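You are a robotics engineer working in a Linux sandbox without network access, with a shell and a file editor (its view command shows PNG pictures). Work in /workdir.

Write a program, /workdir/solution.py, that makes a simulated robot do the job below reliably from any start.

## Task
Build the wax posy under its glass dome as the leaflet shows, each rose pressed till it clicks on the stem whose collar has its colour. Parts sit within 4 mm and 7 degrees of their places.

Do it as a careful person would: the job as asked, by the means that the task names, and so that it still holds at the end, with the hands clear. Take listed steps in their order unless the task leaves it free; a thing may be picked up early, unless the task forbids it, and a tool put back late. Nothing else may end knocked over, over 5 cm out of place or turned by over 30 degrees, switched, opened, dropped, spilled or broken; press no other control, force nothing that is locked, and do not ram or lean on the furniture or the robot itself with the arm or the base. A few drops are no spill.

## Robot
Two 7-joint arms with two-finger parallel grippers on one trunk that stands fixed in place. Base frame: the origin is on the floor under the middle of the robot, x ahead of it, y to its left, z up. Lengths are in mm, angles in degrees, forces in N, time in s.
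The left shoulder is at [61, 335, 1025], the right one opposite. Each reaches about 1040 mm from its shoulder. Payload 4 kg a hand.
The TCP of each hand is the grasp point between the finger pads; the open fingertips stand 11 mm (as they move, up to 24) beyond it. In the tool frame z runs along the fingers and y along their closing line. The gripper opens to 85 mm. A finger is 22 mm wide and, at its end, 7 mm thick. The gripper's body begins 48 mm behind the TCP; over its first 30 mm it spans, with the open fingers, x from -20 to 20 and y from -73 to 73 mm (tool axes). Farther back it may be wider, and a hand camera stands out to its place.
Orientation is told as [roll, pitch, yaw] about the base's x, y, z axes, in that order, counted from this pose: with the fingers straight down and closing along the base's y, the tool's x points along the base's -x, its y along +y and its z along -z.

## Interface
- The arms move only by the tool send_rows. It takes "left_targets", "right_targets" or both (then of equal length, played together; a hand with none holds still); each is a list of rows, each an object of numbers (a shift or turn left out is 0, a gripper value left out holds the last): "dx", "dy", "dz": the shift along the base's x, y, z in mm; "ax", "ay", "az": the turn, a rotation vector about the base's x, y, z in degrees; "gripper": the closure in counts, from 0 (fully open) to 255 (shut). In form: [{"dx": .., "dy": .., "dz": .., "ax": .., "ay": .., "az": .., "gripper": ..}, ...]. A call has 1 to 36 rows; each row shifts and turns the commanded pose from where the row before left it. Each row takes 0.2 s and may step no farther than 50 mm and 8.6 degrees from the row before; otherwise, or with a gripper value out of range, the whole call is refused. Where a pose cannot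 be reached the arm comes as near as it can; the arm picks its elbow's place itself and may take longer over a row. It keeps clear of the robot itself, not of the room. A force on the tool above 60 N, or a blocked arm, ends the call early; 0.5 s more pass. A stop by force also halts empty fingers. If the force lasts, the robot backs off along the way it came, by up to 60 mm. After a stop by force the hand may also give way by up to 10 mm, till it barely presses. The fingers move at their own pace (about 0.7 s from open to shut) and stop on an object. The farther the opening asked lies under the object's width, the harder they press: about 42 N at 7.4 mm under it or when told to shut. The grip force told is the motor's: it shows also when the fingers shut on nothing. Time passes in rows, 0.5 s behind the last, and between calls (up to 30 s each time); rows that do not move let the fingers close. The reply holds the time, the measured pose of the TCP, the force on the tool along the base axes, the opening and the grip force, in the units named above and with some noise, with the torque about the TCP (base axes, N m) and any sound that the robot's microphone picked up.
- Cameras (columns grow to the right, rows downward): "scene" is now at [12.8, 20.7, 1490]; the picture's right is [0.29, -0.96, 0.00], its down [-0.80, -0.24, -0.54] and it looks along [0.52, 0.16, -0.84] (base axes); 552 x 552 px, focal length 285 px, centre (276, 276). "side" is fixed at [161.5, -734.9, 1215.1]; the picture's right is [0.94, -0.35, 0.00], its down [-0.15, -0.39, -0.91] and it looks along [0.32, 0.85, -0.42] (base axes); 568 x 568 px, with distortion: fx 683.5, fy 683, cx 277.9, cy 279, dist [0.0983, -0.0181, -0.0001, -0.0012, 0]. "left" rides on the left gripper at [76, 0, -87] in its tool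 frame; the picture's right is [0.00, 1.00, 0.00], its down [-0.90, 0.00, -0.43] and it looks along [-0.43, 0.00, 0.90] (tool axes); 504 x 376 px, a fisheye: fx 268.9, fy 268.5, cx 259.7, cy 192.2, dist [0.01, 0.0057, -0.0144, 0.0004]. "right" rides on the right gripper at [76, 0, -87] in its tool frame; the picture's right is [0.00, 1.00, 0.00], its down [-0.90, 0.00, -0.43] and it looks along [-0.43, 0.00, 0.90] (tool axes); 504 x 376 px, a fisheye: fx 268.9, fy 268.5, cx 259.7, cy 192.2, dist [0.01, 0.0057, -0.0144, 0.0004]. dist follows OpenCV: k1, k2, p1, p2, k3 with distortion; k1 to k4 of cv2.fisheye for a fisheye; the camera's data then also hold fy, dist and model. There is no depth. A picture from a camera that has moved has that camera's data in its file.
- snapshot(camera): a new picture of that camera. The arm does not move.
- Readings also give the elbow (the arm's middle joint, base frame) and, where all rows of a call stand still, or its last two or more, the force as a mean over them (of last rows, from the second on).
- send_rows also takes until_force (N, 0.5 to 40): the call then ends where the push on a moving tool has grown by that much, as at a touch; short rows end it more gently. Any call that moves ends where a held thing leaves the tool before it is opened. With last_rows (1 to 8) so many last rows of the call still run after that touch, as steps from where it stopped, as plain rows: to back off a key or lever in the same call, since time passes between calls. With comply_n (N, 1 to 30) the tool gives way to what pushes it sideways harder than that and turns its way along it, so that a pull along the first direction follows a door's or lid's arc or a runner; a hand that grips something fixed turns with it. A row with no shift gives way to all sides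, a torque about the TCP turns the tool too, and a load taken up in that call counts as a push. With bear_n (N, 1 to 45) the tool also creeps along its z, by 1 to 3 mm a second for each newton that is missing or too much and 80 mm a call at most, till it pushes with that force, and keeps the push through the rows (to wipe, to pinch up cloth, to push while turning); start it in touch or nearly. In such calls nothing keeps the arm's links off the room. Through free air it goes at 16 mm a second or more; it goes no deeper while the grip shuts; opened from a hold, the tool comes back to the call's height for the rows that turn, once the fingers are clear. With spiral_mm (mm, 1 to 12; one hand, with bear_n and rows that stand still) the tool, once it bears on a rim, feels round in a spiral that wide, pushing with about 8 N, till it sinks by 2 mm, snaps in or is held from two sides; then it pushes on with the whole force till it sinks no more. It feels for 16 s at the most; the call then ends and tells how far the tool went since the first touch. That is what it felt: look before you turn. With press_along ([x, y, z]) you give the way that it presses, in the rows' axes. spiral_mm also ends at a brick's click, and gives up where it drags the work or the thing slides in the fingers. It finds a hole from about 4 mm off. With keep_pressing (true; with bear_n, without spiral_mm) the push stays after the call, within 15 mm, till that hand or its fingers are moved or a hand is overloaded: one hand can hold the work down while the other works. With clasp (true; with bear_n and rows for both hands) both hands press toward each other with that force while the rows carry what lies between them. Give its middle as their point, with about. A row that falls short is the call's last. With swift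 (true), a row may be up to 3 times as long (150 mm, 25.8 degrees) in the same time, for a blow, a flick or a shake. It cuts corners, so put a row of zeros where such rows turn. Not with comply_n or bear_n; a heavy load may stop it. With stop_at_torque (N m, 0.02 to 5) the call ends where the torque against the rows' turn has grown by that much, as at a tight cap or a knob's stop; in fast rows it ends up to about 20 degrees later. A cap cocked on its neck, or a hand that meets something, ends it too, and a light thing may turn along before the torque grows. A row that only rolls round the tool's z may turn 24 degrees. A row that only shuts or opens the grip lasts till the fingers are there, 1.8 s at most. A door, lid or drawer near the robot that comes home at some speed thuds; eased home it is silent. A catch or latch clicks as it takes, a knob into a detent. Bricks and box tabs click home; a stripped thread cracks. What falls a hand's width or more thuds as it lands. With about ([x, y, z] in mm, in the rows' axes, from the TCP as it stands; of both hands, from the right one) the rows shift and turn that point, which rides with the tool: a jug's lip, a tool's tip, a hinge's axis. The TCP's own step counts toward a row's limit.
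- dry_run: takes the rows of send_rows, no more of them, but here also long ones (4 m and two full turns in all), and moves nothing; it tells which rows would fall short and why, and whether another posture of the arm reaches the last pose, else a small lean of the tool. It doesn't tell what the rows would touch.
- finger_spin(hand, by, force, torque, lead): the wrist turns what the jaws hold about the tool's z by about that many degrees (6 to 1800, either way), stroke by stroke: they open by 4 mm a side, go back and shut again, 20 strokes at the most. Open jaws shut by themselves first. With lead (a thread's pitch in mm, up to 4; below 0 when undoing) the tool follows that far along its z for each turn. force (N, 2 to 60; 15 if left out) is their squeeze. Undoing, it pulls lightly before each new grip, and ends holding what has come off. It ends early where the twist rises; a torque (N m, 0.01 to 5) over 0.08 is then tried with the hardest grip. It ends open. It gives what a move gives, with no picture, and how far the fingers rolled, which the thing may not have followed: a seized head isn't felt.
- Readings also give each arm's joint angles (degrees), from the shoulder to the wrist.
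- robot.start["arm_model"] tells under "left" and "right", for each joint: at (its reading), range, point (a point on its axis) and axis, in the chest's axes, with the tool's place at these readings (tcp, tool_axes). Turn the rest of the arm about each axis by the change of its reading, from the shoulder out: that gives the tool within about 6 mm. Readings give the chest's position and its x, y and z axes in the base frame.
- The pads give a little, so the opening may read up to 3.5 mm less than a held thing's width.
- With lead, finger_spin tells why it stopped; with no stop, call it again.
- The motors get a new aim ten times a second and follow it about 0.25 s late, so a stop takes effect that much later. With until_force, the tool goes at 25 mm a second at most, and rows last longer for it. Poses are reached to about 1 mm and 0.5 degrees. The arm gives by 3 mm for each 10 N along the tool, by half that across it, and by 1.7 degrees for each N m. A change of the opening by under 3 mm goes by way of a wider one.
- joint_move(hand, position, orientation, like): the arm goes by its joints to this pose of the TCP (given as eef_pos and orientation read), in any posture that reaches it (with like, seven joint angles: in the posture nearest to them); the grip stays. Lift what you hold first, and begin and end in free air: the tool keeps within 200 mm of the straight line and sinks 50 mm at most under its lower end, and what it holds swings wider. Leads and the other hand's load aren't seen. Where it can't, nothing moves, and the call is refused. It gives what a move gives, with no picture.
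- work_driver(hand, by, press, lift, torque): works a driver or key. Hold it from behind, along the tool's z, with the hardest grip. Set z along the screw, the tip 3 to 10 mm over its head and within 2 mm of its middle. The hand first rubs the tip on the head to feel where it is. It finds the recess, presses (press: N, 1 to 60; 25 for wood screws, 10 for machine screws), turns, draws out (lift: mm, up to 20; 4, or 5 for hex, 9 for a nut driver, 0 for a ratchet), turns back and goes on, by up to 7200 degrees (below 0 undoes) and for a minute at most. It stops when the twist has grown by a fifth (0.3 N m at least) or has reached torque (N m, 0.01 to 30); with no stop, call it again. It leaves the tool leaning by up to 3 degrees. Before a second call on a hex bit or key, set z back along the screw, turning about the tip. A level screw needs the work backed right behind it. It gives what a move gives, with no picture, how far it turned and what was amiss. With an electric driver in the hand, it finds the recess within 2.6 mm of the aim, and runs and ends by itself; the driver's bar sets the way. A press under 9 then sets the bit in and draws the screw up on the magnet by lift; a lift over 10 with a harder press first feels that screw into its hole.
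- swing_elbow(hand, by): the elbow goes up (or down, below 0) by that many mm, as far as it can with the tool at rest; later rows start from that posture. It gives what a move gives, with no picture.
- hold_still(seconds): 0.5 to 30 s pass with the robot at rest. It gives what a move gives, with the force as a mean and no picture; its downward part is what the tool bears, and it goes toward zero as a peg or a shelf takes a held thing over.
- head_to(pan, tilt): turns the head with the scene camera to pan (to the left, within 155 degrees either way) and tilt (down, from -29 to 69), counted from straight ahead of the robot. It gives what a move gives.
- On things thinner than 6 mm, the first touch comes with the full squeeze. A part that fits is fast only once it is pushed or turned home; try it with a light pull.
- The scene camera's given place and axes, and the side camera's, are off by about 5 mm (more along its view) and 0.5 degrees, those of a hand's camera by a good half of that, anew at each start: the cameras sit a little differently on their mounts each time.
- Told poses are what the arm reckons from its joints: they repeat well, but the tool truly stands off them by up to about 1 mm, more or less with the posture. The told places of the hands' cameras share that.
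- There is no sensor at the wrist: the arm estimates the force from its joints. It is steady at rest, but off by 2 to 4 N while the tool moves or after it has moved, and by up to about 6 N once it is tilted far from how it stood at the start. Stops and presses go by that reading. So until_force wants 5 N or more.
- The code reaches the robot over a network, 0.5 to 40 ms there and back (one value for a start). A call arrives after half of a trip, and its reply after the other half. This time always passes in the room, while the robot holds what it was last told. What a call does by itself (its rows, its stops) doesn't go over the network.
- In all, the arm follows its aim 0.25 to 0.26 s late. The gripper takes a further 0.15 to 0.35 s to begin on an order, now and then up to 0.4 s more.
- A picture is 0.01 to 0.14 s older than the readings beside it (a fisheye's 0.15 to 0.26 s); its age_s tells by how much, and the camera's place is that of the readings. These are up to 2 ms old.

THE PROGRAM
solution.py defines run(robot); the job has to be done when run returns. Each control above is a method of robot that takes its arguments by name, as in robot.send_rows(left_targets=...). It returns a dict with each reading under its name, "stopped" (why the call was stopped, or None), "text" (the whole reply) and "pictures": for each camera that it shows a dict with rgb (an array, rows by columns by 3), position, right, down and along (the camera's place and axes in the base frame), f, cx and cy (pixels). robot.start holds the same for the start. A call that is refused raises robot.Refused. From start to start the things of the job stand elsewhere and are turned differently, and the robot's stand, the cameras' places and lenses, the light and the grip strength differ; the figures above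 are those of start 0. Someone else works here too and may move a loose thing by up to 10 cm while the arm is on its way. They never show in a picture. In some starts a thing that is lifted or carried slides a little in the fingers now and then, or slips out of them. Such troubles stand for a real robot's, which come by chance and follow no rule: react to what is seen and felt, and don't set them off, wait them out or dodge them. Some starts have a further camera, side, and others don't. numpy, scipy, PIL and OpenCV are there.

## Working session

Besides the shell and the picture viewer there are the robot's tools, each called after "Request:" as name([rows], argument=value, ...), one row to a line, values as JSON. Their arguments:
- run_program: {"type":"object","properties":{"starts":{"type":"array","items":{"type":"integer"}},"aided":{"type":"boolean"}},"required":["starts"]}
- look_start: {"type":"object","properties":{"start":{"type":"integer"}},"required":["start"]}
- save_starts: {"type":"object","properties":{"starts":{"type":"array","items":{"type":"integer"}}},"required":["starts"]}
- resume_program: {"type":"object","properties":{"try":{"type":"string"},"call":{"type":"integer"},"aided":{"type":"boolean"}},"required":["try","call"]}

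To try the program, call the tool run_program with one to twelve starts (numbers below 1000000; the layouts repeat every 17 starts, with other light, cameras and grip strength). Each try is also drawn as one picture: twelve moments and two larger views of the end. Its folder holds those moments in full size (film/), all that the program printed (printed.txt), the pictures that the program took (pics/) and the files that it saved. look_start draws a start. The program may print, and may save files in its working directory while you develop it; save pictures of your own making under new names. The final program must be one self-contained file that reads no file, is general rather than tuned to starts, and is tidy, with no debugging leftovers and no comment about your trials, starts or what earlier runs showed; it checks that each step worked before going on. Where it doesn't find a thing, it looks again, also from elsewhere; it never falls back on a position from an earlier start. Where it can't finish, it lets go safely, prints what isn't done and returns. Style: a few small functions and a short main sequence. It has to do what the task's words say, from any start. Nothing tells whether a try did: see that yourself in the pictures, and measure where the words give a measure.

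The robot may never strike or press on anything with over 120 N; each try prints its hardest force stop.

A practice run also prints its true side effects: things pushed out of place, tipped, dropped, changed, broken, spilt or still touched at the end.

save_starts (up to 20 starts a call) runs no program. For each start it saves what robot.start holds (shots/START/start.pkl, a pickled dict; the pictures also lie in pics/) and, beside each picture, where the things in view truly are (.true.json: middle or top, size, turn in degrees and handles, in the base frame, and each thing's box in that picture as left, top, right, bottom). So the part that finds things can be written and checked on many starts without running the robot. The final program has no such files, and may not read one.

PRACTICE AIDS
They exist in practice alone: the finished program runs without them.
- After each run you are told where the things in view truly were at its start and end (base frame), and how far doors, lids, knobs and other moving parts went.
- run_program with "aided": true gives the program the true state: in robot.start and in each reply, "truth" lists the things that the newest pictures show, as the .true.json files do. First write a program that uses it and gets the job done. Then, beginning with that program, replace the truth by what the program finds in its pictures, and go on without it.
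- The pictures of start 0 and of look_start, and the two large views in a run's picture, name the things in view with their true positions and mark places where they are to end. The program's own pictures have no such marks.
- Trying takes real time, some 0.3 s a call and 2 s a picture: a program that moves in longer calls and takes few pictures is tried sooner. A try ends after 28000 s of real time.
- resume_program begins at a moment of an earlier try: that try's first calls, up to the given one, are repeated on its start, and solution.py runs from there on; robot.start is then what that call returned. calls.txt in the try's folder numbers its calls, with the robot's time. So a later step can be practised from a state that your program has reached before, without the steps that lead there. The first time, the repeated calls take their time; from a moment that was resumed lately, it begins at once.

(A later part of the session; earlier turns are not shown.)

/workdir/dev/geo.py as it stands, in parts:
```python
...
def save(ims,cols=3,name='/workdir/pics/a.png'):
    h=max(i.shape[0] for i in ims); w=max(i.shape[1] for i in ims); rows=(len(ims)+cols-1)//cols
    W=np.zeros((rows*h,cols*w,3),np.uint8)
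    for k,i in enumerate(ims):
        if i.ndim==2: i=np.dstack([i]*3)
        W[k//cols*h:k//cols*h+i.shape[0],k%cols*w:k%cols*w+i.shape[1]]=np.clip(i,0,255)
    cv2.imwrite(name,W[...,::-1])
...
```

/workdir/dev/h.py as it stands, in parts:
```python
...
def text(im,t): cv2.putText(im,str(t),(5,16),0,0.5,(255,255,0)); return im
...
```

Request:
run_program(starts=[605972,113772,639600,277960,14784,814788,241634,454900,311557,203030,966603,853265])

```text
start 605972: the program ran to its end; ended at 1159 s after 1011 calls; force stops 0; side effects: none; picture: runs/029_start605972/film.png
truly, at the start (base frame, mm): green stem holder middle [343.0, 327.0, 756.0], turned 86.0 degrees; short stem middle [449.0, -34.0, 771.0], turned -90.0 degrees; medium stem middle [449.0, -114.0, 777.0], turned -90.0 degrees; long stem middle [449.0, -74.0, 784.0], turned -90.0 degrees; tall stem middle [449.0, -154.0, 798.0], turned -90.0 degrees; wax leaf middle [289.0, 96.0, 743.0], turned 116.0 degrees; wax leaf middle [514.0, -75.0, 755.0], turned 12.0 degrees; wax leaf middle [591.0, -215.0, 743.0], turned 114.0 degrees; glass dome middle [494.0, 271.0, 831.0], turned -96.0 degrees; yellow wax rose middle [270.0, -1.0, 757.0], turned -105.0 degrees; red wax rose middle [338.0, 21.0, 757.0], turned -9.0 degrees; pink wax rose middle [429.0, -220.0, 757.0], turned 0.0 degrees; white wax rose middle [312.0, -196.0, 757.0], turned -42.0 degrees; stem rest middle [449.0, -94.0, 752.0], turned -90.0 degrees; leaflet middle [634.0, 70.0, 888.0], turned -90.0 degrees; leaf rest middle [525.0, -73.0, 751.0], turned -84.0 degrees
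truly, at the end (base frame, mm): green stem holder middle [449.0, 101.0, 774.0], turned 31.0 degrees; short stem middle [435.0, 75.0, 785.0], turned 2.0 degrees; medium stem middle [433.0, 125.0, 792.0], turned -90.0 degrees; long stem middle [478.0, 101.0, 798.0], turned 90.0 degrees; tall stem middle [448.0, 100.0, 812.0], turned -61.0 degrees; wax leaf middle [409.0, 100.0, 787.0], turned 91.0 degrees; wax leaf middle [468.0, 135.0, 787.0], turned -29.0 degrees; wax leaf middle [470.0, 66.0, 787.0], turned -149.0 degrees; glass dome middle [450.0, 99.0, 849.0], turned -96.0 degrees; yellow wax rose middle [434.0, 73.0, 815.0], turned -103.0 degrees; red wax rose middle [432.0, 125.0, 828.0], turned -143.0 degrees; pink wax rose middle [478.0, 101.0, 841.0], turned -90.0 degrees; white wax rose middle [447.0, 99.0, 870.0], turned -43.0 degrees; brass wick pin middle [520.0, 617.0, 807.0], turned -90.0 degrees; black centring cap middle [425.0, 595.0, 748.0], turned -99.0 degrees; red collar middle [330.0, 620.0, 747.0], turned -76.0 degrees
Looking round again, as the right arm was stopped: stopped in row 4 (right hand): the held thing left the tool; the commanded pose is now the measured one.
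The posy stands under its dome.

start 113772: the program ran to its end; ended at 963 s after 808 calls; force stops 0; side effects: none; picture: runs/029_start113772/film.png
truly, at the start (base frame, mm): green stem holder middle [361.0, 39.0, 756.0], turned -2.0 degrees; short stem middle [512.0, -86.0, 771.0], turned -88.0 degrees; medium stem middle [516.0, -166.0, 777.0], turned -88.0 degrees; long stem middle [514.0, -126.0, 784.0], turned -88.0 degrees; tall stem middle [517.0, -206.0, 798.0], turned -88.0 degrees; wax leaf middle [436.0, -57.0, 743.0], turned 92.0 degrees; wax leaf middle [450.0, -256.0, 743.0], turned 53.0 degrees; wax leaf middle [618.0, -95.0, 752.0], turned 35.0 degrees; glass dome middle [504.0, 285.0, 831.0], turned -94.0 degrees; yellow wax rose middle [409.0, -253.0, 757.0], turned 108.0 degrees; red wax rose middle [325.0, -203.0, 757.0], turned 9.0 degrees; pink wax rose middle [539.0, -274.0, 757.0], turned -163.0 degrees; white wax rose middle [337.0, -110.0, 757.0], turned 139.0 degrees; leaflet middle [686.0, 34.0, 888.0], turned -90.0 degrees; walnut base middle [500.0, 50.0, 753.0], turned -90.0 degrees; stem rest middle [515.0, -146.0, 752.0], turned -88.0 degrees
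truly, at the end (base frame, mm): green stem holder middle [500.0, 50.0, 774.0], turned -91.0 degrees; short stem middle [485.0, 25.0, 785.0], turned -133.0 degrees; medium stem middle [486.0, 75.0, 791.0], turned 121.0 degrees; long stem middle [530.0, 50.0, 798.0], turned -102.0 degrees; tall stem middle [501.0, 50.0, 812.0], turned -86.0 degrees; wax leaf middle [520.0, 15.0, 787.0], turned -151.0 degrees; wax leaf middle [460.0, 51.0, 787.0], turned 89.0 degrees; wax leaf middle [521.0, 84.0, 787.0], turned -31.0 degrees; glass dome middle [500.0, 50.0, 849.0], turned -94.0 degrees; yellow wax rose middle [486.0, 25.0, 815.0], turned 47.0 degrees; red wax rose middle [486.0, 75.0, 828.0], turned 144.0 degrees; pink wax rose middle [532.0, 51.0, 841.0], turned -103.0 degrees; white wax rose middle [502.0, 51.0, 870.0], turned -131.0 degrees; red collar middle [380.0, 570.0, 747.0], turned -76.0 degrees; brass wick pin middle [570.0, 567.0, 807.0], turned -90.0 degrees; black centring cap middle [475.0, 545.0, 748.0], turned -99.0 degrees
The posy stands under its dome.

start 639600: the program ran to its end; ended at 1800 s after 1487 calls; force stops 0; side effects: none; picture: runs/029_start639600/film.png
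truly, at the start (base frame, mm): green stem holder middle [400.0, 187.0, 756.0], turned 69.0 degrees; short stem middle [562.0, -76.0, 771.0], turned -88.0 degrees; medium stem middle [565.0, -156.0, 777.0], turned -88.0 degrees; long stem middle [563.0, -116.0, 784.0], turned -88.0 degrees; tall stem middle [566.0, -196.0, 798.0], turned -88.0 degrees; wax leaf middle [657.0, -46.0, 743.0], turned -65.0 degrees; wax leaf middle [651.0, -100.0, 748.0], turned -28.0 degrees; wax leaf middle [623.0, -219.0, 747.0], turned 17.0 degrees; glass dome middle [558.0, 248.0, 831.0], turned 105.0 degrees; yellow wax rose middle [551.0, -274.0, 757.0], turned 39.0 degrees; red wax rose middle [454.0, -241.0, 757.0], turned 2.0 degrees; pink wax rose middle [390.0, -43.0, 757.0], turned 89.0 degrees; white wax rose middle [490.0, -67.0, 754.0], turned 39.0 degrees; walnut base middle [550.0, 50.0, 753.0], turned -90.0 degrees; stem rest middle [564.0, -136.0, 752.0], turned -88.0 degrees; rose rest middle [450.0, -140.0, 749.0], turned -90.0 degrees
truly, at the end (base frame, mm): green stem holder middle [550.0, 51.0, 774.0], turned 28.0 degrees; short stem middle [535.0, 26.0, 785.0], turned 106.0 degrees; medium stem middle [536.0, 75.0, 792.0], turned 91.0 degrees; long stem middle [579.0, 50.0, 798.0], turned -105.0 degrees; tall stem middle [550.0, 52.0, 812.0], turned -104.0 degrees; wax leaf middle [569.0, 16.0, 787.0], turned -152.0 degrees; wax leaf middle [511.0, 52.0, 787.0], turned 88.0 degrees; wax leaf middle [571.0, 85.0, 787.0], turned -32.0 degrees; glass dome middle [551.0, 51.0, 849.0], turned 105.0 degrees; yellow wax rose middle [535.0, 26.0, 815.0], turned 178.0 degrees; red wax rose middle [536.0, 73.0, 828.0], turned -178.0 degrees; pink wax rose middle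 [580.0, 50.0, 841.0], turned 119.0 degrees; white wax rose middle [551.0, 53.0, 870.0], turned 65.0 degrees; red collar middle [430.0, 570.0, 747.0], turned -76.0 degrees; black centring cap middle [525.0, 545.0, 748.0], turned -99.0 degrees; brass wick pin middle [620.0, 567.0, 807.0], turned -90.0 degrees
Looking round again, as the right arm was stopped: stopped in row 9 (right hand): the held thing left the tool; the commanded pose is now the measured one.
Looking round again, as the leaf is no longer held.
Looking round again, as the right arm was stopped: stopped in row 1 (right hand): the held thing left the tool; the commanded pose is now the measured one.
The posy stands under its dome.

start 277960: the program ran to its end; ended at 888 s after 755 calls; force stops 0; side effects: none; picture: runs/029_start277960/film.png
truly, at the start (base frame, mm): green stem holder middle [429.0, 107.0, 756.0], turned 166.0 degrees; short stem middle [610.0, -85.0, 771.0], turned -90.0 degrees; medium stem middle [610.0, -165.0, 777.0], turned -90.0 degrees; long stem middle [610.0, -125.0, 784.0], turned -90.0 degrees; tall stem middle [610.0, -205.0, 798.0], turned -90.0 degrees; wax leaf middle [704.0, -230.0, 743.0], turned 97.0 degrees; wax leaf middle [806.0, -268.0, 743.0], turned -154.0 degrees; wax leaf middle [707.0, -266.0, 743.0], turned -81.0 degrees; glass dome middle [613.0, 247.0, 831.0], turned 23.0 degrees; yellow wax rose middle [445.0, 9.0, 757.0], turned -135.0 degrees; red wax rose middle [435.0, -232.0, 757.0], turned 68.0 degrees; pink wax rose middle [443.0, -128.0, 767.0], turned 166.0 degrees; white wax rose middle [507.0, -247.0, 757.0], turned 11.0 degrees; walnut base middle [600.0, 50.0, 753.0], turned -90.0 degrees; rose rest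 middle [495.0, -136.0, 749.0], turned -91.0 degrees; leaflet middle [787.0, 40.0, 888.0], turned -89.0 degrees
truly, at the end (base frame, mm): green stem holder middle [600.0, 50.0, 774.0], turned 152.0 degrees; short stem middle [586.0, 26.0, 785.0], turned -75.0 degrees; medium stem middle [584.0, 74.0, 792.0], turned 92.0 degrees; long stem middle [629.0, 51.0, 798.0], turned -120.0 degrees; tall stem middle [600.0, 51.0, 812.0], turned -104.0 degrees; wax leaf middle [621.0, 17.0, 787.0], turned -148.0 degrees; wax leaf middle [560.0, 49.0, 787.0], turned 92.0 degrees; wax leaf middle [619.0, 85.0, 787.0], turned -28.0 degrees; glass dome middle [600.0, 50.0, 849.0], turned -37.0 degrees; yellow wax rose middle [585.0, 27.0, 815.0], turned -165.0 degrees; red wax rose middle [584.0, 72.0, 828.0], turned -112.0 degrees; pink wax rose middle [629.0, 52.0, 841.0], turned -149.0 degrees; white wax rose middle [601.0, 53.0, 870.0], turned 86.0 degrees; red collar middle [480.0, 570.0, 747.0], turned -76.0 degrees; black centring cap middle [575.0, 545.0, 748.0], turned -99.0 degrees; brass wick pin middle [670.0, 567.0, 807.0], turned -90.0 degrees
The posy stands under its dome.

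start 14784: the program ran to its end; ended at 754 s after 673 calls; force stops 0; side effects: none; picture: runs/029_start14784/film.png
truly, at the start (base frame, mm): green stem holder middle [426.0, 131.0, 756.0], turned -89.0 degrees; short stem middle [539.0, -176.0, 771.0], turned -84.0 degrees; medium stem middle [548.0, -255.0, 777.0], turned -84.0 degrees; long stem middle [544.0, -215.0, 784.0], turned -84.0 degrees; tall stem middle [553.0, -295.0, 798.0], turned -84.0 degrees; wax leaf middle [416.0, -66.0, 743.0], turned 124.0 degrees; wax leaf middle [440.0, -370.0, 743.0], turned -136.0 degrees; wax leaf middle [508.0, -367.0, 743.0], turned -105.0 degrees; glass dome middle [598.0, 110.0, 831.0], turned 89.0 degrees; yellow wax rose middle [396.0, 39.0, 757.0], turned -102.0 degrees; red wax rose middle [395.0, -111.0, 757.0], turned 159.0 degrees; pink wax rose middle [455.0, -250.0, 767.0], turned -76.0 degrees; white wax rose middle [472.0, -174.0, 757.0], turned -48.0 degrees; stem rest middle [546.0, -235.0, 752.0], turned -84.0 degrees; leaf rest middle [625.0, -235.0, 751.0], turned -90.0 degrees; rose rest middle [429.0, -242.0, 749.0], turned -88.0 degrees
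truly, at the end (base frame, mm): green stem holder middle [550.0, -49.0, 774.0], turned -88.0 degrees; short stem middle [536.0, -75.0, 785.0], turned 7.0 degrees; medium stem middle [535.0, -25.0, 791.0], turned 114.0 degrees; long stem middle [579.0, -48.0, 798.0], turned -97.0 degrees; tall stem middle [551.0, -50.0, 812.0], turned -81.0 degrees; wax leaf middle [510.0, -51.0, 787.0], turned 92.0 degrees; wax leaf middle [571.0, -83.0, 787.0], turned -148.0 degrees; wax leaf middle [569.0, -15.0, 787.0], turned -28.0 degrees; glass dome middle [551.0, -49.0, 849.0], turned 29.0 degrees; yellow wax rose middle [536.0, -75.0, 815.0], turned -146.0 degrees; red wax rose middle [535.0, -25.0, 828.0], turned -36.0 degrees; pink wax rose middle [579.0, -48.0, 841.0], turned -1.0 degrees; white wax rose middle [552.0, -52.0, 870.0], turned -2.0 degrees; red collar middle [430.0, 470.0, 747.0], turned -76.0 degrees; clear mould half middle [462.0, 733.0, 782.0], turned -78.0 degrees; mould foot middle [550.0, 590.0, 754.0], turned -90.0 degrees
The posy stands under its dome.

start 814788: the program ran to its end; ended at 821 s after 750 calls; force stops 0; side effects: none; picture: runs/029_start814788/film.png
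truly, at the start (base frame, mm): green stem holder middle [343.0, 192.0, 756.0], turned -85.0 degrees; short stem middle [460.0, -85.0, 771.0], turned -90.0 degrees; medium stem middle [460.0, -165.0, 777.0], turned -90.0 degrees; long stem middle [460.0, -125.0, 784.0], turned -90.0 degrees; tall stem middle [460.0, -205.0, 798.0], turned -90.0 degrees; wax leaf middle [415.0, 175.0, 743.0], turned 115.0 degrees; wax leaf middle [486.0, 184.0, 743.0], turned -20.0 degrees; wax leaf middle [633.0, -220.0, 743.0], turned 1.0 degrees; glass dome middle [473.0, 384.0, 831.0], turned -143.0 degrees; yellow wax rose middle [285.0, -120.0, 755.0], turned 161.0 degrees; red wax rose middle [374.0, -62.0, 757.0], turned 85.0 degrees; pink wax rose middle [351.0, -246.0, 757.0], turned -122.0 degrees; white wax rose middle [312.0, 68.0, 757.0], turned -93.0 degrees; stem rest middle [460.0, -145.0, 752.0], turned -90.0 degrees; rose rest middle [359.0, -139.0, 749.0], turned -84.0 degrees; leaf rest middle [525.0, -135.0, 751.0], turned -90.0 degrees
truly, at the end (base frame, mm): green stem holder middle [450.0, 50.0, 774.0], turned -90.0 degrees; short stem middle [436.0, 25.0, 785.0], turned 167.0 degrees; medium stem middle [435.0, 74.0, 791.0], turned 121.0 degrees; long stem middle [479.0, 50.0, 798.0], turned -104.0 degrees; tall stem middle [450.0, 50.0, 812.0], turned -89.0 degrees; wax leaf middle [410.0, 49.0, 787.0], turned 90.0 degrees; wax leaf middle [470.0, 84.0, 787.0], turned -30.0 degrees; wax leaf middle [470.0, 15.0, 787.0], turned -150.0 degrees; glass dome middle [450.0, 50.0, 849.0], turned -143.0 degrees; yellow wax rose middle [436.0, 24.0, 815.0], turned 32.0 degrees; red wax rose middle [435.0, 74.0, 828.0], turned -50.0 degrees; pink wax rose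 middle [479.0, 50.0, 841.0], turned 148.0 degrees; white wax rose middle [450.0, 50.0, 870.0], turned 177.0 degrees; brass wick pin middle [520.0, 567.0, 807.0], turned -90.0 degrees; black centring cap middle [425.0, 545.0, 748.0], turned -99.0 degrees; red collar middle [330.0, 570.0, 747.0], turned -76.0 degrees
The posy stands under its dome.

start 241634: the program ran to its end; ended at 801 s after 702 calls; force stops 0; side effects: none; picture: runs/029_start241634/film.png
truly, at the start (base frame, mm): green stem holder middle [297.0, 162.0, 756.0], turned 55.0 degrees; short stem middle [461.0, -126.0, 771.0], turned -95.0 degrees; medium stem middle [455.0, -206.0, 777.0], turned -95.0 degrees; long stem middle [458.0, -166.0, 784.0], turned -95.0 degrees; tall stem middle [452.0, -246.0, 798.0], turned -95.0 degrees; wax leaf middle [417.0, -323.0, 743.0], turned -87.0 degrees; wax leaf middle [302.0, 69.0, 743.0], turned 68.0 degrees; wax leaf middle [515.0, -127.0, 748.0], turned 86.0 degrees; glass dome middle [459.0, 285.0, 831.0], turned -99.0 degrees; yellow wax rose middle [275.0, -206.0, 757.0], turned -18.0 degrees; red wax rose middle [341.0, -297.0, 757.0], turned 114.0 degrees; pink wax rose middle [305.0, -111.0, 757.0], turned -88.0 degrees; white wax rose middle [313.0, -35.0, 757.0], turned 49.0 degrees; leaflet middle [635.0, -22.0, 888.0], turned -92.0 degrees; stem rest middle [457.0, -186.0, 752.0], turned -95.0 degrees; leaf rest middle [531.0, -194.0, 751.0], turned -89.0 degrees
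truly, at the end (base frame, mm): green stem holder middle [450.0, 1.0, 774.0], turned 33.0 degrees; short stem middle [436.0, -26.0, 785.0], turned -123.0 degrees; medium stem middle [434.0, 24.0, 792.0], turned 118.0 degrees; long stem middle [479.0, 2.0, 798.0], turned -108.0 degrees; tall stem middle [450.0, 0.0, 812.0], turned -92.0 degrees; wax leaf middle [471.0, -33.0, 787.0], turned -147.0 degrees; wax leaf middle [410.0, -1.0, 787.0], turned 93.0 degrees; wax leaf middle [468.0, 36.0, 787.0], turned -27.0 degrees; glass dome middle [449.0, 0.0, 849.0], turned -99.0 degrees; yellow wax rose middle [437.0, -28.0, 815.0], turned -109.0 degrees; red wax rose middle [433.0, 22.0, 828.0], turned -96.0 degrees; pink wax rose middle [479.0, 2.0, 841.0], turned -13.0 degrees; white wax rose middle [452.0, 0.0, 870.0], turned 79.0 degrees; brass wick pin middle [520.0, 517.0, 807.0], turned -90.0 degrees; black centring cap middle [425.0, 495.0, 748.0], turned -99.0 degrees; red collar middle [330.0, 520.0, 747.0], turned -76.0 degrees
The posy stands under its dome.

start 454900: the program ran to its end; ended at 710 s after 657 calls; force stops 0; side effects: none; picture: runs/029_start454900/film.png
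truly, at the start (base frame, mm): green stem holder middle [441.0, 55.0, 756.0], turned 170.0 degrees; short stem middle [600.0, -121.0, 771.0], turned -98.0 degrees; medium stem middle [588.0, -200.0, 777.0], turned -98.0 degrees; long stem middle [594.0, -160.0, 784.0], turned -98.0 degrees; tall stem middle [582.0, -239.0, 798.0], turned -98.0 degrees; wax leaf middle [479.0, -81.0, 743.0], turned 131.0 degrees; wax leaf middle [620.0, 153.0, 743.0], turned 80.0 degrees; wax leaf middle [550.0, 129.0, 743.0], turned 117.0 degrees; glass dome middle [585.0, 293.0, 831.0], turned 98.0 degrees; yellow wax rose middle [615.0, -317.0, 757.0], turned -58.0 degrees; red wax rose middle [507.0, -288.0, 757.0], turned 111.0 degrees; pink wax rose middle [431.0, -223.0, 767.0], turned 12.0 degrees; white wax rose middle [434.0, -75.0, 757.0], turned 22.0 degrees; rose rest middle [481.0, -186.0, 749.0], turned -93.0 degrees; stem rest middle [591.0, -180.0, 752.0], turned -98.0 degrees; walnut base middle [600.0, 0.0, 753.0], turned -90.0 degrees
truly, at the end (base frame, mm): green stem holder middle [601.0, 1.0, 774.0], turned 152.0 degrees; short stem middle [587.0, -25.0, 785.0], turned -53.0 degrees; medium stem middle [584.0, 25.0, 792.0], turned 84.0 degrees; long stem middle [631.0, 3.0, 798.0], turned -127.0 degrees; tall stem middle [601.0, 1.0, 812.0], turned -96.0 degrees; wax leaf middle [561.0, -1.0, 787.0], turned 92.0 degrees; wax leaf middle [622.0, -33.0, 787.0], turned -148.0 degrees; wax leaf middle [620.0, 36.0, 787.0], turned -28.0 degrees; glass dome middle [599.0, 0.0, 849.0], turned 25.0 degrees; yellow wax rose middle [587.0, -25.0, 815.0], turned 136.0 degrees; red wax rose middle [583.0, 23.0, 828.0], turned -24.0 degrees; pink wax rose middle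 [632.0, 4.0, 841.0], turned 87.0 degrees; white wax rose middle [602.0, 2.0, 870.0], turned 70.0 degrees; red collar middle [480.0, 520.0, 747.0], turned -76.0 degrees; black centring cap middle [575.0, 495.0, 748.0], turned -99.0 degrees; mould foot middle [600.0, 640.0, 754.0], turned -90.0 degrees
The posy stands under its dome.

start 311557: the program ran to its end; ended at 773 s after 709 calls; force stops 0; side effects: none; picture: runs/029_start311557/film.png
truly, at the start (base frame, mm): green stem holder middle [322.0, 308.0, 756.0], turned -82.0 degrees; short stem middle [410.0, -35.0, 771.0], turned -90.0 degrees; medium stem middle [410.0, -115.0, 777.0], turned -90.0 degrees; long stem middle [410.0, -75.0, 784.0], turned -90.0 degrees; tall stem middle [410.0, -155.0, 798.0], turned -90.0 degrees; wax leaf middle [339.0, 228.0, 743.0], turned -69.0 degrees; wax leaf middle [334.0, -229.0, 743.0], turned -86.0 degrees; wax leaf middle [469.0, -184.0, 743.0], turned 51.0 degrees; glass dome middle [480.0, 405.0, 831.0], turned -30.0 degrees; yellow wax rose middle [258.0, 181.0, 757.0], turned 107.0 degrees; red wax rose middle [246.0, 38.0, 757.0], turned 12.0 degrees; pink wax rose middle [243.0, -206.0, 757.0], turned 120.0 degrees; white wax rose middle [296.0, -139.0, 767.0], turned 11.0 degrees; leaflet middle [573.0, 79.0, 888.0], turned -90.0 degrees; walnut base middle [400.0, 100.0, 753.0], turned -90.0 degrees; leaf rest middle [475.0, -85.0, 751.0], turned -90.0 degrees
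truly, at the end (base frame, mm): green stem holder middle [400.0, 101.0, 774.0], turned -90.0 degrees; short stem middle [385.0, 75.0, 785.0], turned -120.0 degrees; medium stem middle [387.0, 126.0, 792.0], turned 126.0 degrees; long stem middle [427.0, 101.0, 798.0], turned -105.0 degrees; tall stem middle [399.0, 101.0, 812.0], turned -90.0 degrees; wax leaf middle [420.0, 135.0, 787.0], turned -30.0 degrees; wax leaf middle [420.0, 66.0, 787.0], turned -150.0 degrees; wax leaf middle [360.0, 101.0, 787.0], turned 90.0 degrees; glass dome middle [399.0, 101.0, 849.0], turned -30.0 degrees; yellow wax rose middle [386.0, 75.0, 815.0], turned 48.0 degrees; red wax rose middle [389.0, 126.0, 828.0], turned 161.0 degrees; pink wax rose middle [425.0, 101.0, 841.0], turned 31.0 degrees; white wax rose middle [398.0, 102.0, 870.0], turned -34.0 degrees; brass wick pin middle [470.0, 617.0, 807.0], turned -90.0 degrees; black centring cap middle [375.0, 595.0, 748.0], turned -99.0 degrees; pin block middle [470.0, 615.0, 753.0], turned -90.0 degrees
The posy stands under its dome.

start 203030: the program ran to its end; ended at 838 s after 776 calls; force stops 0; side effects: none; picture: runs/029_start203030/film.png
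truly, at the start (base frame, mm): green stem holder middle [360.0, 304.0, 756.0], turned -5.0 degrees; short stem middle [516.0, -100.0, 771.0], turned -89.0 degrees; medium stem middle [518.0, -180.0, 777.0], turned -89.0 degrees; long stem middle [517.0, -140.0, 784.0], turned -89.0 degrees; tall stem middle [519.0, -220.0, 798.0], turned -89.0 degrees; wax leaf middle [514.0, 203.0, 743.0], turned 111.0 degrees; wax leaf middle [485.0, -257.0, 743.0], turned -5.0 degrees; wax leaf middle [440.0, -277.0, 743.0], turned -156.0 degrees; glass dome middle [520.0, 343.0, 831.0], turned -167.0 degrees; yellow wax rose middle [358.0, -28.0, 757.0], turned 172.0 degrees; red wax rose middle [364.0, -249.0, 757.0], turned -132.0 degrees; pink wax rose middle [328.0, -89.0, 755.0], turned 22.0 degrees; white wax rose middle [361.0, 91.0, 757.0], turned -171.0 degrees; stem rest middle [517.0, -160.0, 752.0], turned -89.0 degrees; rose rest middle [400.0, -140.0, 749.0], turned -90.0 degrees; leaf rest middle [575.0, -135.0, 751.0], turned -90.0 degrees
truly, at the end (base frame, mm): green stem holder middle [499.0, 50.0, 774.0], turned 31.0 degrees; short stem middle [485.0, 25.0, 785.0], turned -102.0 degrees; medium stem middle [485.0, 74.0, 792.0], turned 122.0 degrees; long stem middle [527.0, 51.0, 798.0], turned -103.0 degrees; tall stem middle [500.0, 51.0, 812.0], turned -87.0 degrees; wax leaf middle [460.0, 50.0, 787.0], turned 91.0 degrees; wax leaf middle [519.0, 85.0, 787.0], turned -29.0 degrees; wax leaf middle [520.0, 16.0, 787.0], turned -149.0 degrees; glass dome middle [500.0, 51.0, 849.0], turned -168.0 degrees; yellow wax rose middle [485.0, 25.0, 815.0], turned 128.0 degrees; red wax rose middle [486.0, 72.0, 828.0], turned 17.0 degrees; pink wax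 rose middle [525.0, 52.0, 841.0], turned 160.0 degrees; white wax rose middle [500.0, 52.0, 870.0], turned -171.0 degrees; red collar middle [380.0, 570.0, 747.0], turned -76.0 degrees; brass wick pin middle [570.0, 567.0, 807.0], turned -90.0 degrees; black centring cap middle [475.0, 545.0, 748.0], turned -99.0 degrees
The posy stands under its dome.

start 966603: the program ran to its end; ended at 1015 s after 891 calls; force stops 0; side effects: none; picture: runs/029_start966603/film.png
truly, at the start (base frame, mm): green stem holder middle [296.0, 169.0, 756.0], turned -112.0 degrees; short stem middle [459.0, -21.0, 771.0], turned -90.0 degrees; medium stem middle [459.0, -101.0, 777.0], turned -90.0 degrees; long stem middle [459.0, -61.0, 784.0], turned -90.0 degrees; tall stem middle [459.0, -141.0, 798.0], turned -90.0 degrees; wax leaf middle [614.0, -176.0, 743.0], turned -28.0 degrees; wax leaf middle [298.0, -172.0, 743.0], turned 12.0 degrees; wax leaf middle [334.0, -186.0, 743.0], turned 94.0 degrees; glass dome middle [400.0, 353.0, 831.0], turned 123.0 degrees; yellow wax rose middle [499.0, -200.0, 757.0], turned -104.0 degrees; red wax rose middle [334.0, 13.0, 757.0], turned -61.0 degrees; pink wax rose middle [344.0, -129.0, 767.0], turned 18.0 degrees; white wax rose middle [368.0, -63.0, 767.0], turned 138.0 degrees; leaflet middle [634.0, 70.0, 888.0], turned -90.0 degrees; walnut base middle [450.0, 100.0, 753.0], turned -90.0 degrees; leaf rest middle [525.0, -85.0, 751.0], turned -90.0 degrees
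truly, at the end (base frame, mm): green stem holder middle [449.0, 100.0, 774.0], turned 151.0 degrees; short stem middle [436.0, 74.0, 785.0], turned -105.0 degrees; medium stem middle [434.0, 124.0, 791.0], turned 121.0 degrees; long stem middle [479.0, 101.0, 798.0], turned -105.0 degrees; tall stem middle [450.0, 100.0, 812.0], turned -88.0 degrees; wax leaf middle [410.0, 99.0, 787.0], turned 91.0 degrees; wax leaf middle [470.0, 66.0, 787.0], turned -149.0 degrees; wax leaf middle [468.0, 135.0, 787.0], turned -29.0 degrees; glass dome middle [450.0, 101.0, 849.0], turned 122.0 degrees; yellow wax rose middle [436.0, 74.0, 815.0], turned 92.0 degrees; red wax rose middle [434.0, 124.0, 828.0], turned 88.0 degrees; pink wax rose middle [479.0, 101.0, 841.0], turned 78.0 degrees; white wax rose middle [451.0, 101.0, 870.0], turned -177.0 degrees; brass wick pin middle [520.0, 617.0, 807.0], turned -90.0 degrees; black centring cap middle [425.0, 595.0, 748.0], turned -99.0 degrees; red collar middle [330.0, 620.0, 747.0], turned -76.0 degrees
The posy stands under its dome.

start 853265: the program ran to its end; ended at 972 s after 820 calls; force stops 0; side effects: none; picture: runs/029_start853265/film.png
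truly, at the start (base frame, mm): green stem holder middle [309.0, 73.0, 756.0], turned 164.0 degrees; short stem middle [460.0, -67.0, 771.0], turned -91.0 degrees; medium stem middle [459.0, -147.0, 777.0], turned -91.0 degrees; long stem middle [460.0, -107.0, 784.0], turned -91.0 degrees; tall stem middle [458.0, -187.0, 798.0], turned -91.0 degrees; wax leaf middle [414.0, -246.0, 743.0], turned 17.0 degrees; wax leaf middle [417.0, 215.0, 743.0], turned 20.0 degrees; wax leaf middle [528.0, -27.0, 743.0], turned -8.0 degrees; glass dome middle [431.0, 387.0, 831.0], turned -145.0 degrees; yellow wax rose middle [632.0, -255.0, 757.0], turned -63.0 degrees; red wax rose middle [317.0, -23.0, 757.0], turned 163.0 degrees; pink wax rose middle [330.0, -249.0, 757.0], turned -52.0 degrees; white wax rose middle [490.0, 259.0, 757.0], turned -36.0 degrees; leaflet middle [632.0, 9.0, 888.0], turned -87.0 degrees; walnut base middle [450.0, 50.0, 753.0], turned -90.0 degrees; stem rest middle [459.0, -127.0, 752.0], turned -91.0 degrees
truly, at the end (base frame, mm): green stem holder middle [450.0, 49.0, 774.0], turned 150.0 degrees; short stem middle [436.0, 25.0, 785.0], turned -122.0 degrees; medium stem middle [436.0, 75.0, 791.0], turned -105.0 degrees; long stem middle [479.0, 50.0, 798.0], turned -61.0 degrees; tall stem middle [450.0, 50.0, 812.0], turned -74.0 degrees; wax leaf middle [410.0, 49.0, 787.0], turned 90.0 degrees; wax leaf middle [470.0, 15.0, 787.0], turned -150.0 degrees; wax leaf middle [470.0, 84.0, 787.0], turned -30.0 degrees; glass dome middle [451.0, 51.0, 849.0], turned -145.0 degrees; yellow wax rose middle [437.0, 25.0, 815.0], turned -34.0 degrees; red wax rose middle [436.0, 75.0, 828.0], turned -47.0 degrees; pink wax rose middle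 [479.0, 50.0, 841.0], turned -143.0 degrees; white wax rose middle [449.0, 51.0, 870.0], turned -96.0 degrees; brass wick pin middle [520.0, 567.0, 807.0], turned -90.0 degrees; black centring cap middle [425.0, 545.0, 748.0], turned -99.0 degrees; red collar middle [330.0, 570.0, 747.0], turned -76.0 degrees
The posy stands under its dome.
```

View /workdir/runs/029_start639600/film.png

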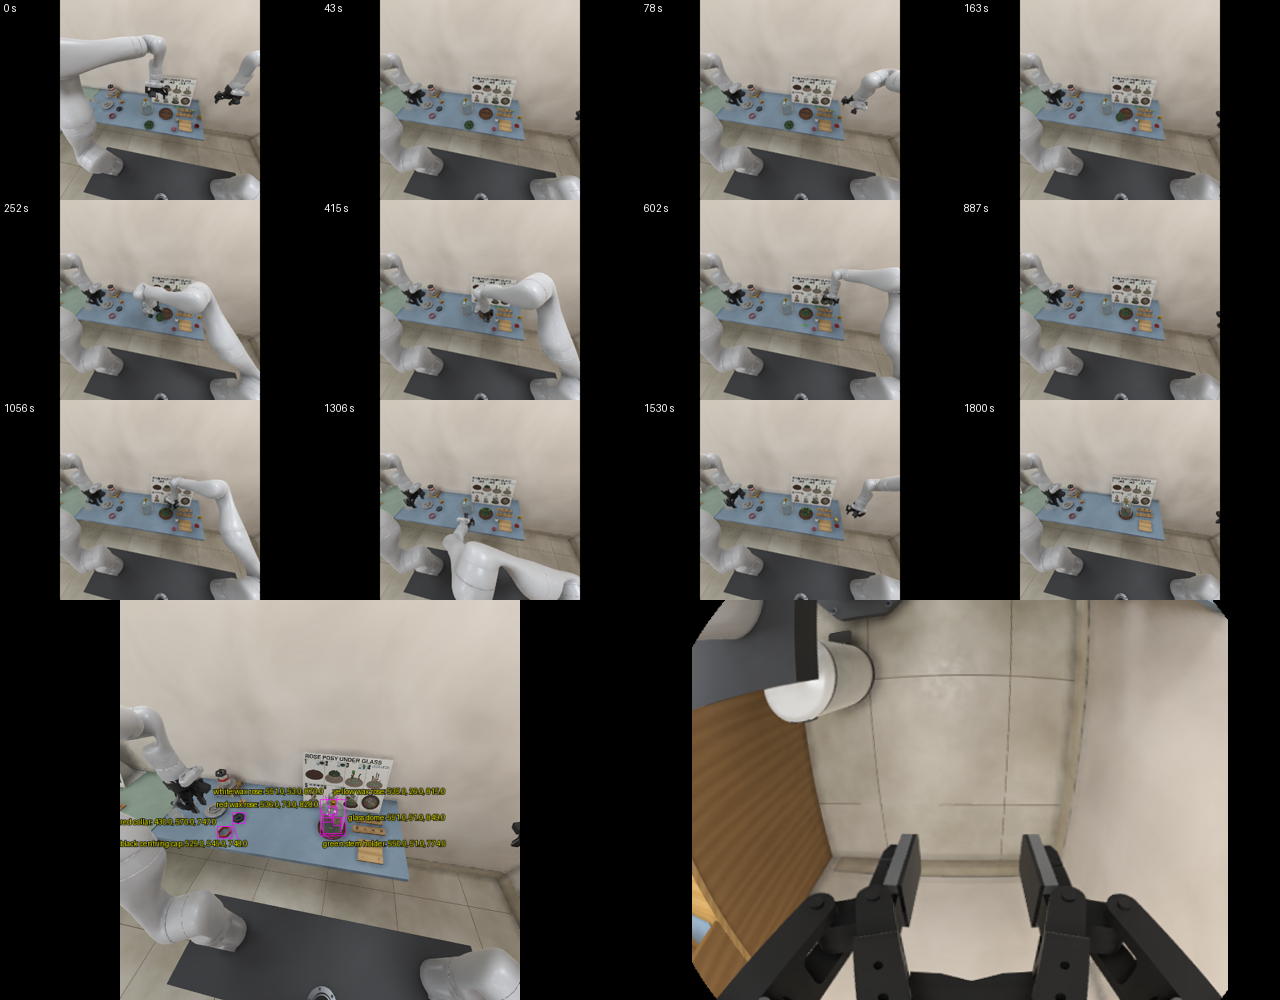

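```bash
cd /workdir; ls runs/029_start639600 runs/029_start639600/film; ls runs/029_start639600/pics | wc -l; head -5 runs/029_start639600/calls.txt; for d in runs/029_*; do echo $d $(grep -c -i "snap" $d/calls.txt) $(grep -i -o "thud\|crack" $d/calls.txt | sort | uniq -c); done; df -h . | tail -1
```

```text
runs/029_start639600:
calls.txt
film
film.png
pics
printed.txt
solution.py

runs/029_start639600/film:
00_0s.png
01_43s.png
02_78s.png
03_163s.png
04_252s.png
05_415s.png
06_602s.png
07_887s.png
08_1056s.png
09_1306s.png
10_1530s.png
11_1800s.png
412
1 1.3 s send_rows
2 4.3 s send_rows
3 5.3 s send_rows
4 6.0 s send_rows
5 9.0 s send_rows
runs/029_start113772 104
runs/029_start14784 90
runs/029_start203030 99
runs/029_start241634 95
runs/029_start277960 98
runs/029_start311557 96
runs/029_start454900 91
runs/029_start605972 135
runs/029_start639600 202
runs/029_start814788 104
runs/029_start853265 103
runs/029_start966603 121
/dev/vda        252G   16G   67G  19% /
```

```bash
cd /workdir; ls runs/029_start639600/pics | tail -4; cat > dev/ends.py <<'E'
import sys,glob
from PIL import Image, ImageDraw
runs=sorted(glob.glob(f'runs/{sys.argv[1]}_*'))
k=int(sys.argv[2])
W,H=378,282
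sheet=Image.new('RGB',(W*4,H*((len(runs)+3)//4)))
for i,r in enumerate(runs):
    p=sorted(glob.glob(r+'/pics/*.png'))
    im=Image.open(p[k]).convert('RGB').resize((W,H))
    ImageDraw.Draw(im).text((4,4),r.split('start')[1],fill=(255,255,0))
    sheet.paste(im,(W*(i%4),H*(i//4)))
sheet.save(sys.argv[3])
E
python3 dev/ends.py 029 -1 pics/ends_a.png; python3 dev/ends.py 029 -6 pics/ends_b.png
```

```text
989_left.json
989_left.png
995_left.json
995_left.png
```

View /workdir/pics/ends_a.png

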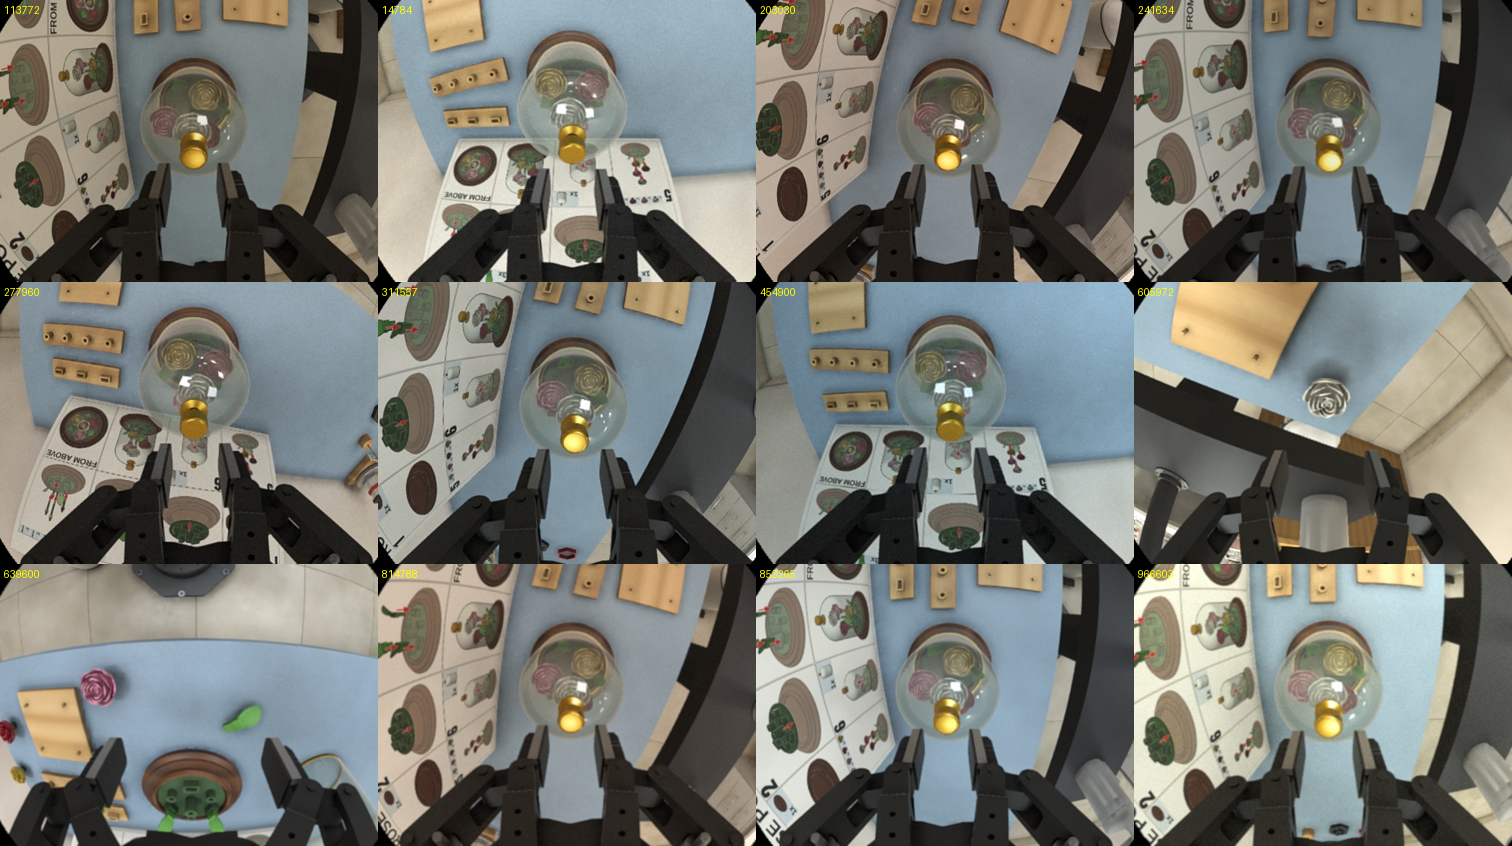

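View /workdir/pics/ends_b.png

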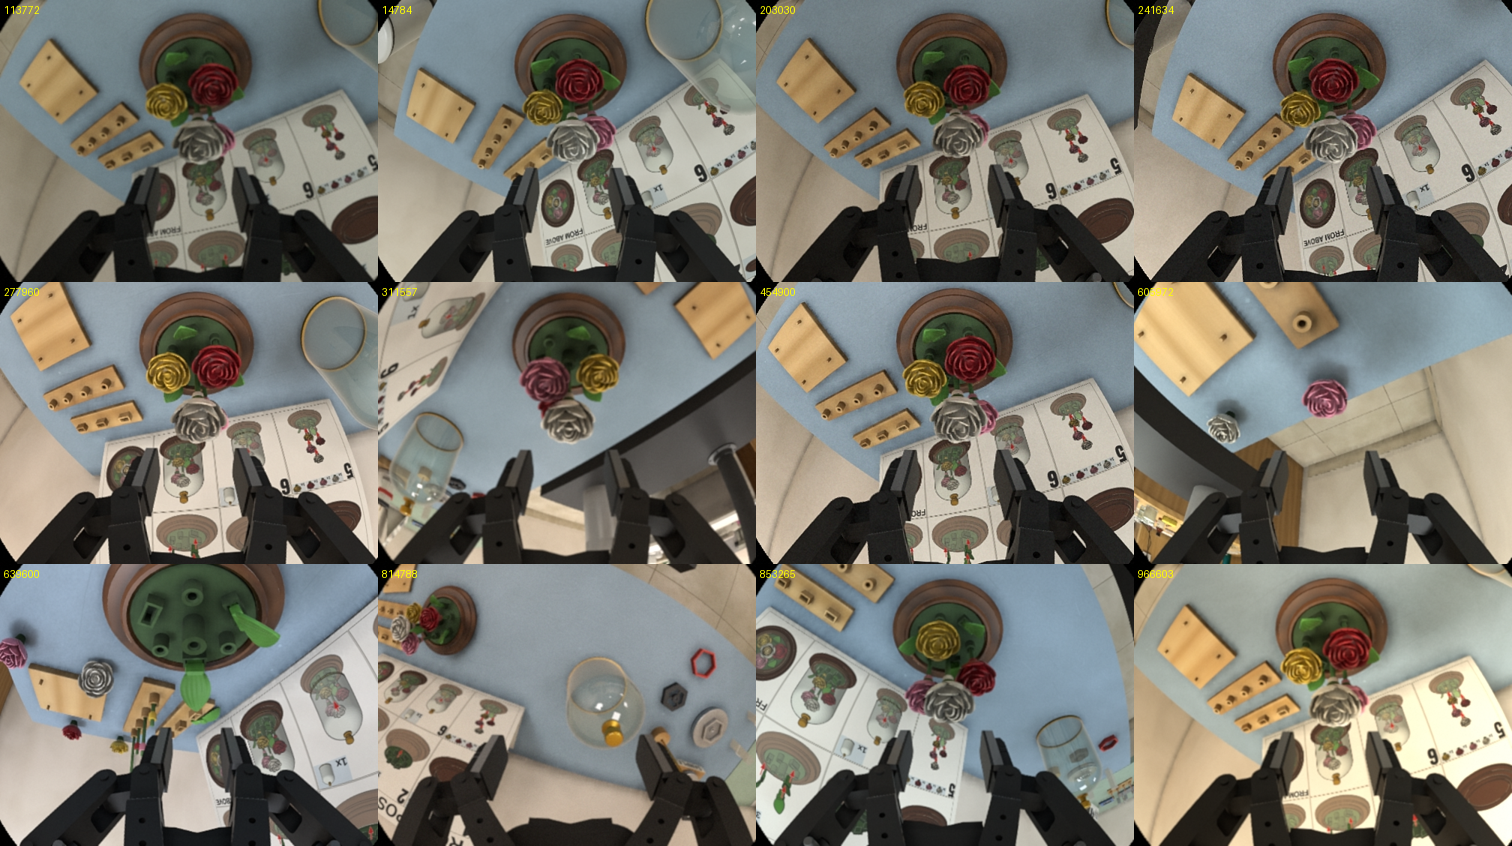

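```bash
cd /workdir; sed -i "s|p=sorted(glob.glob(r+'/pics/\*.png'))|p=sorted(glob.glob(r+'/pics/*.png'),key=lambda f:int(f.split('/')[-1].split('_')[0]))|" dev/ends.py
python3 - <<'E'
import glob
from PIL import Image
sheet=Image.new('RGB',(504*2,376*2))
for i,r in enumerate(['runs/029_start605972','runs/029_start639600']):
    p=sorted(glob.glob(r+'/pics/*.png'),key=lambda f:int(f.split('/')[-1].split('_')[0]))
    for j,k in enumerate((-6,-1)): sheet.paste(Image.open(p[k]).convert('RGB'),(504*j,376*i))
sheet.save('pics/ends_c.png')
print([s%17 for s in [605972, 113772, 639600, 277960, 14784, 814788, 241634, 454900, 311557, 203030, 966603, 853265]])
print([s%17 for s in [434046, 177976, 849035, 888272, 80314, 154775, 688610, 688084, 495764, 141332, 147504, 2155]])
E
```

```text
[7, 8, 9, 10, 11, 12, 13, 14, 15, 16, 0, 1]
[2, 3, 4, 5, 6, 7, 8, 9, 10, 11, 12, 13]
```

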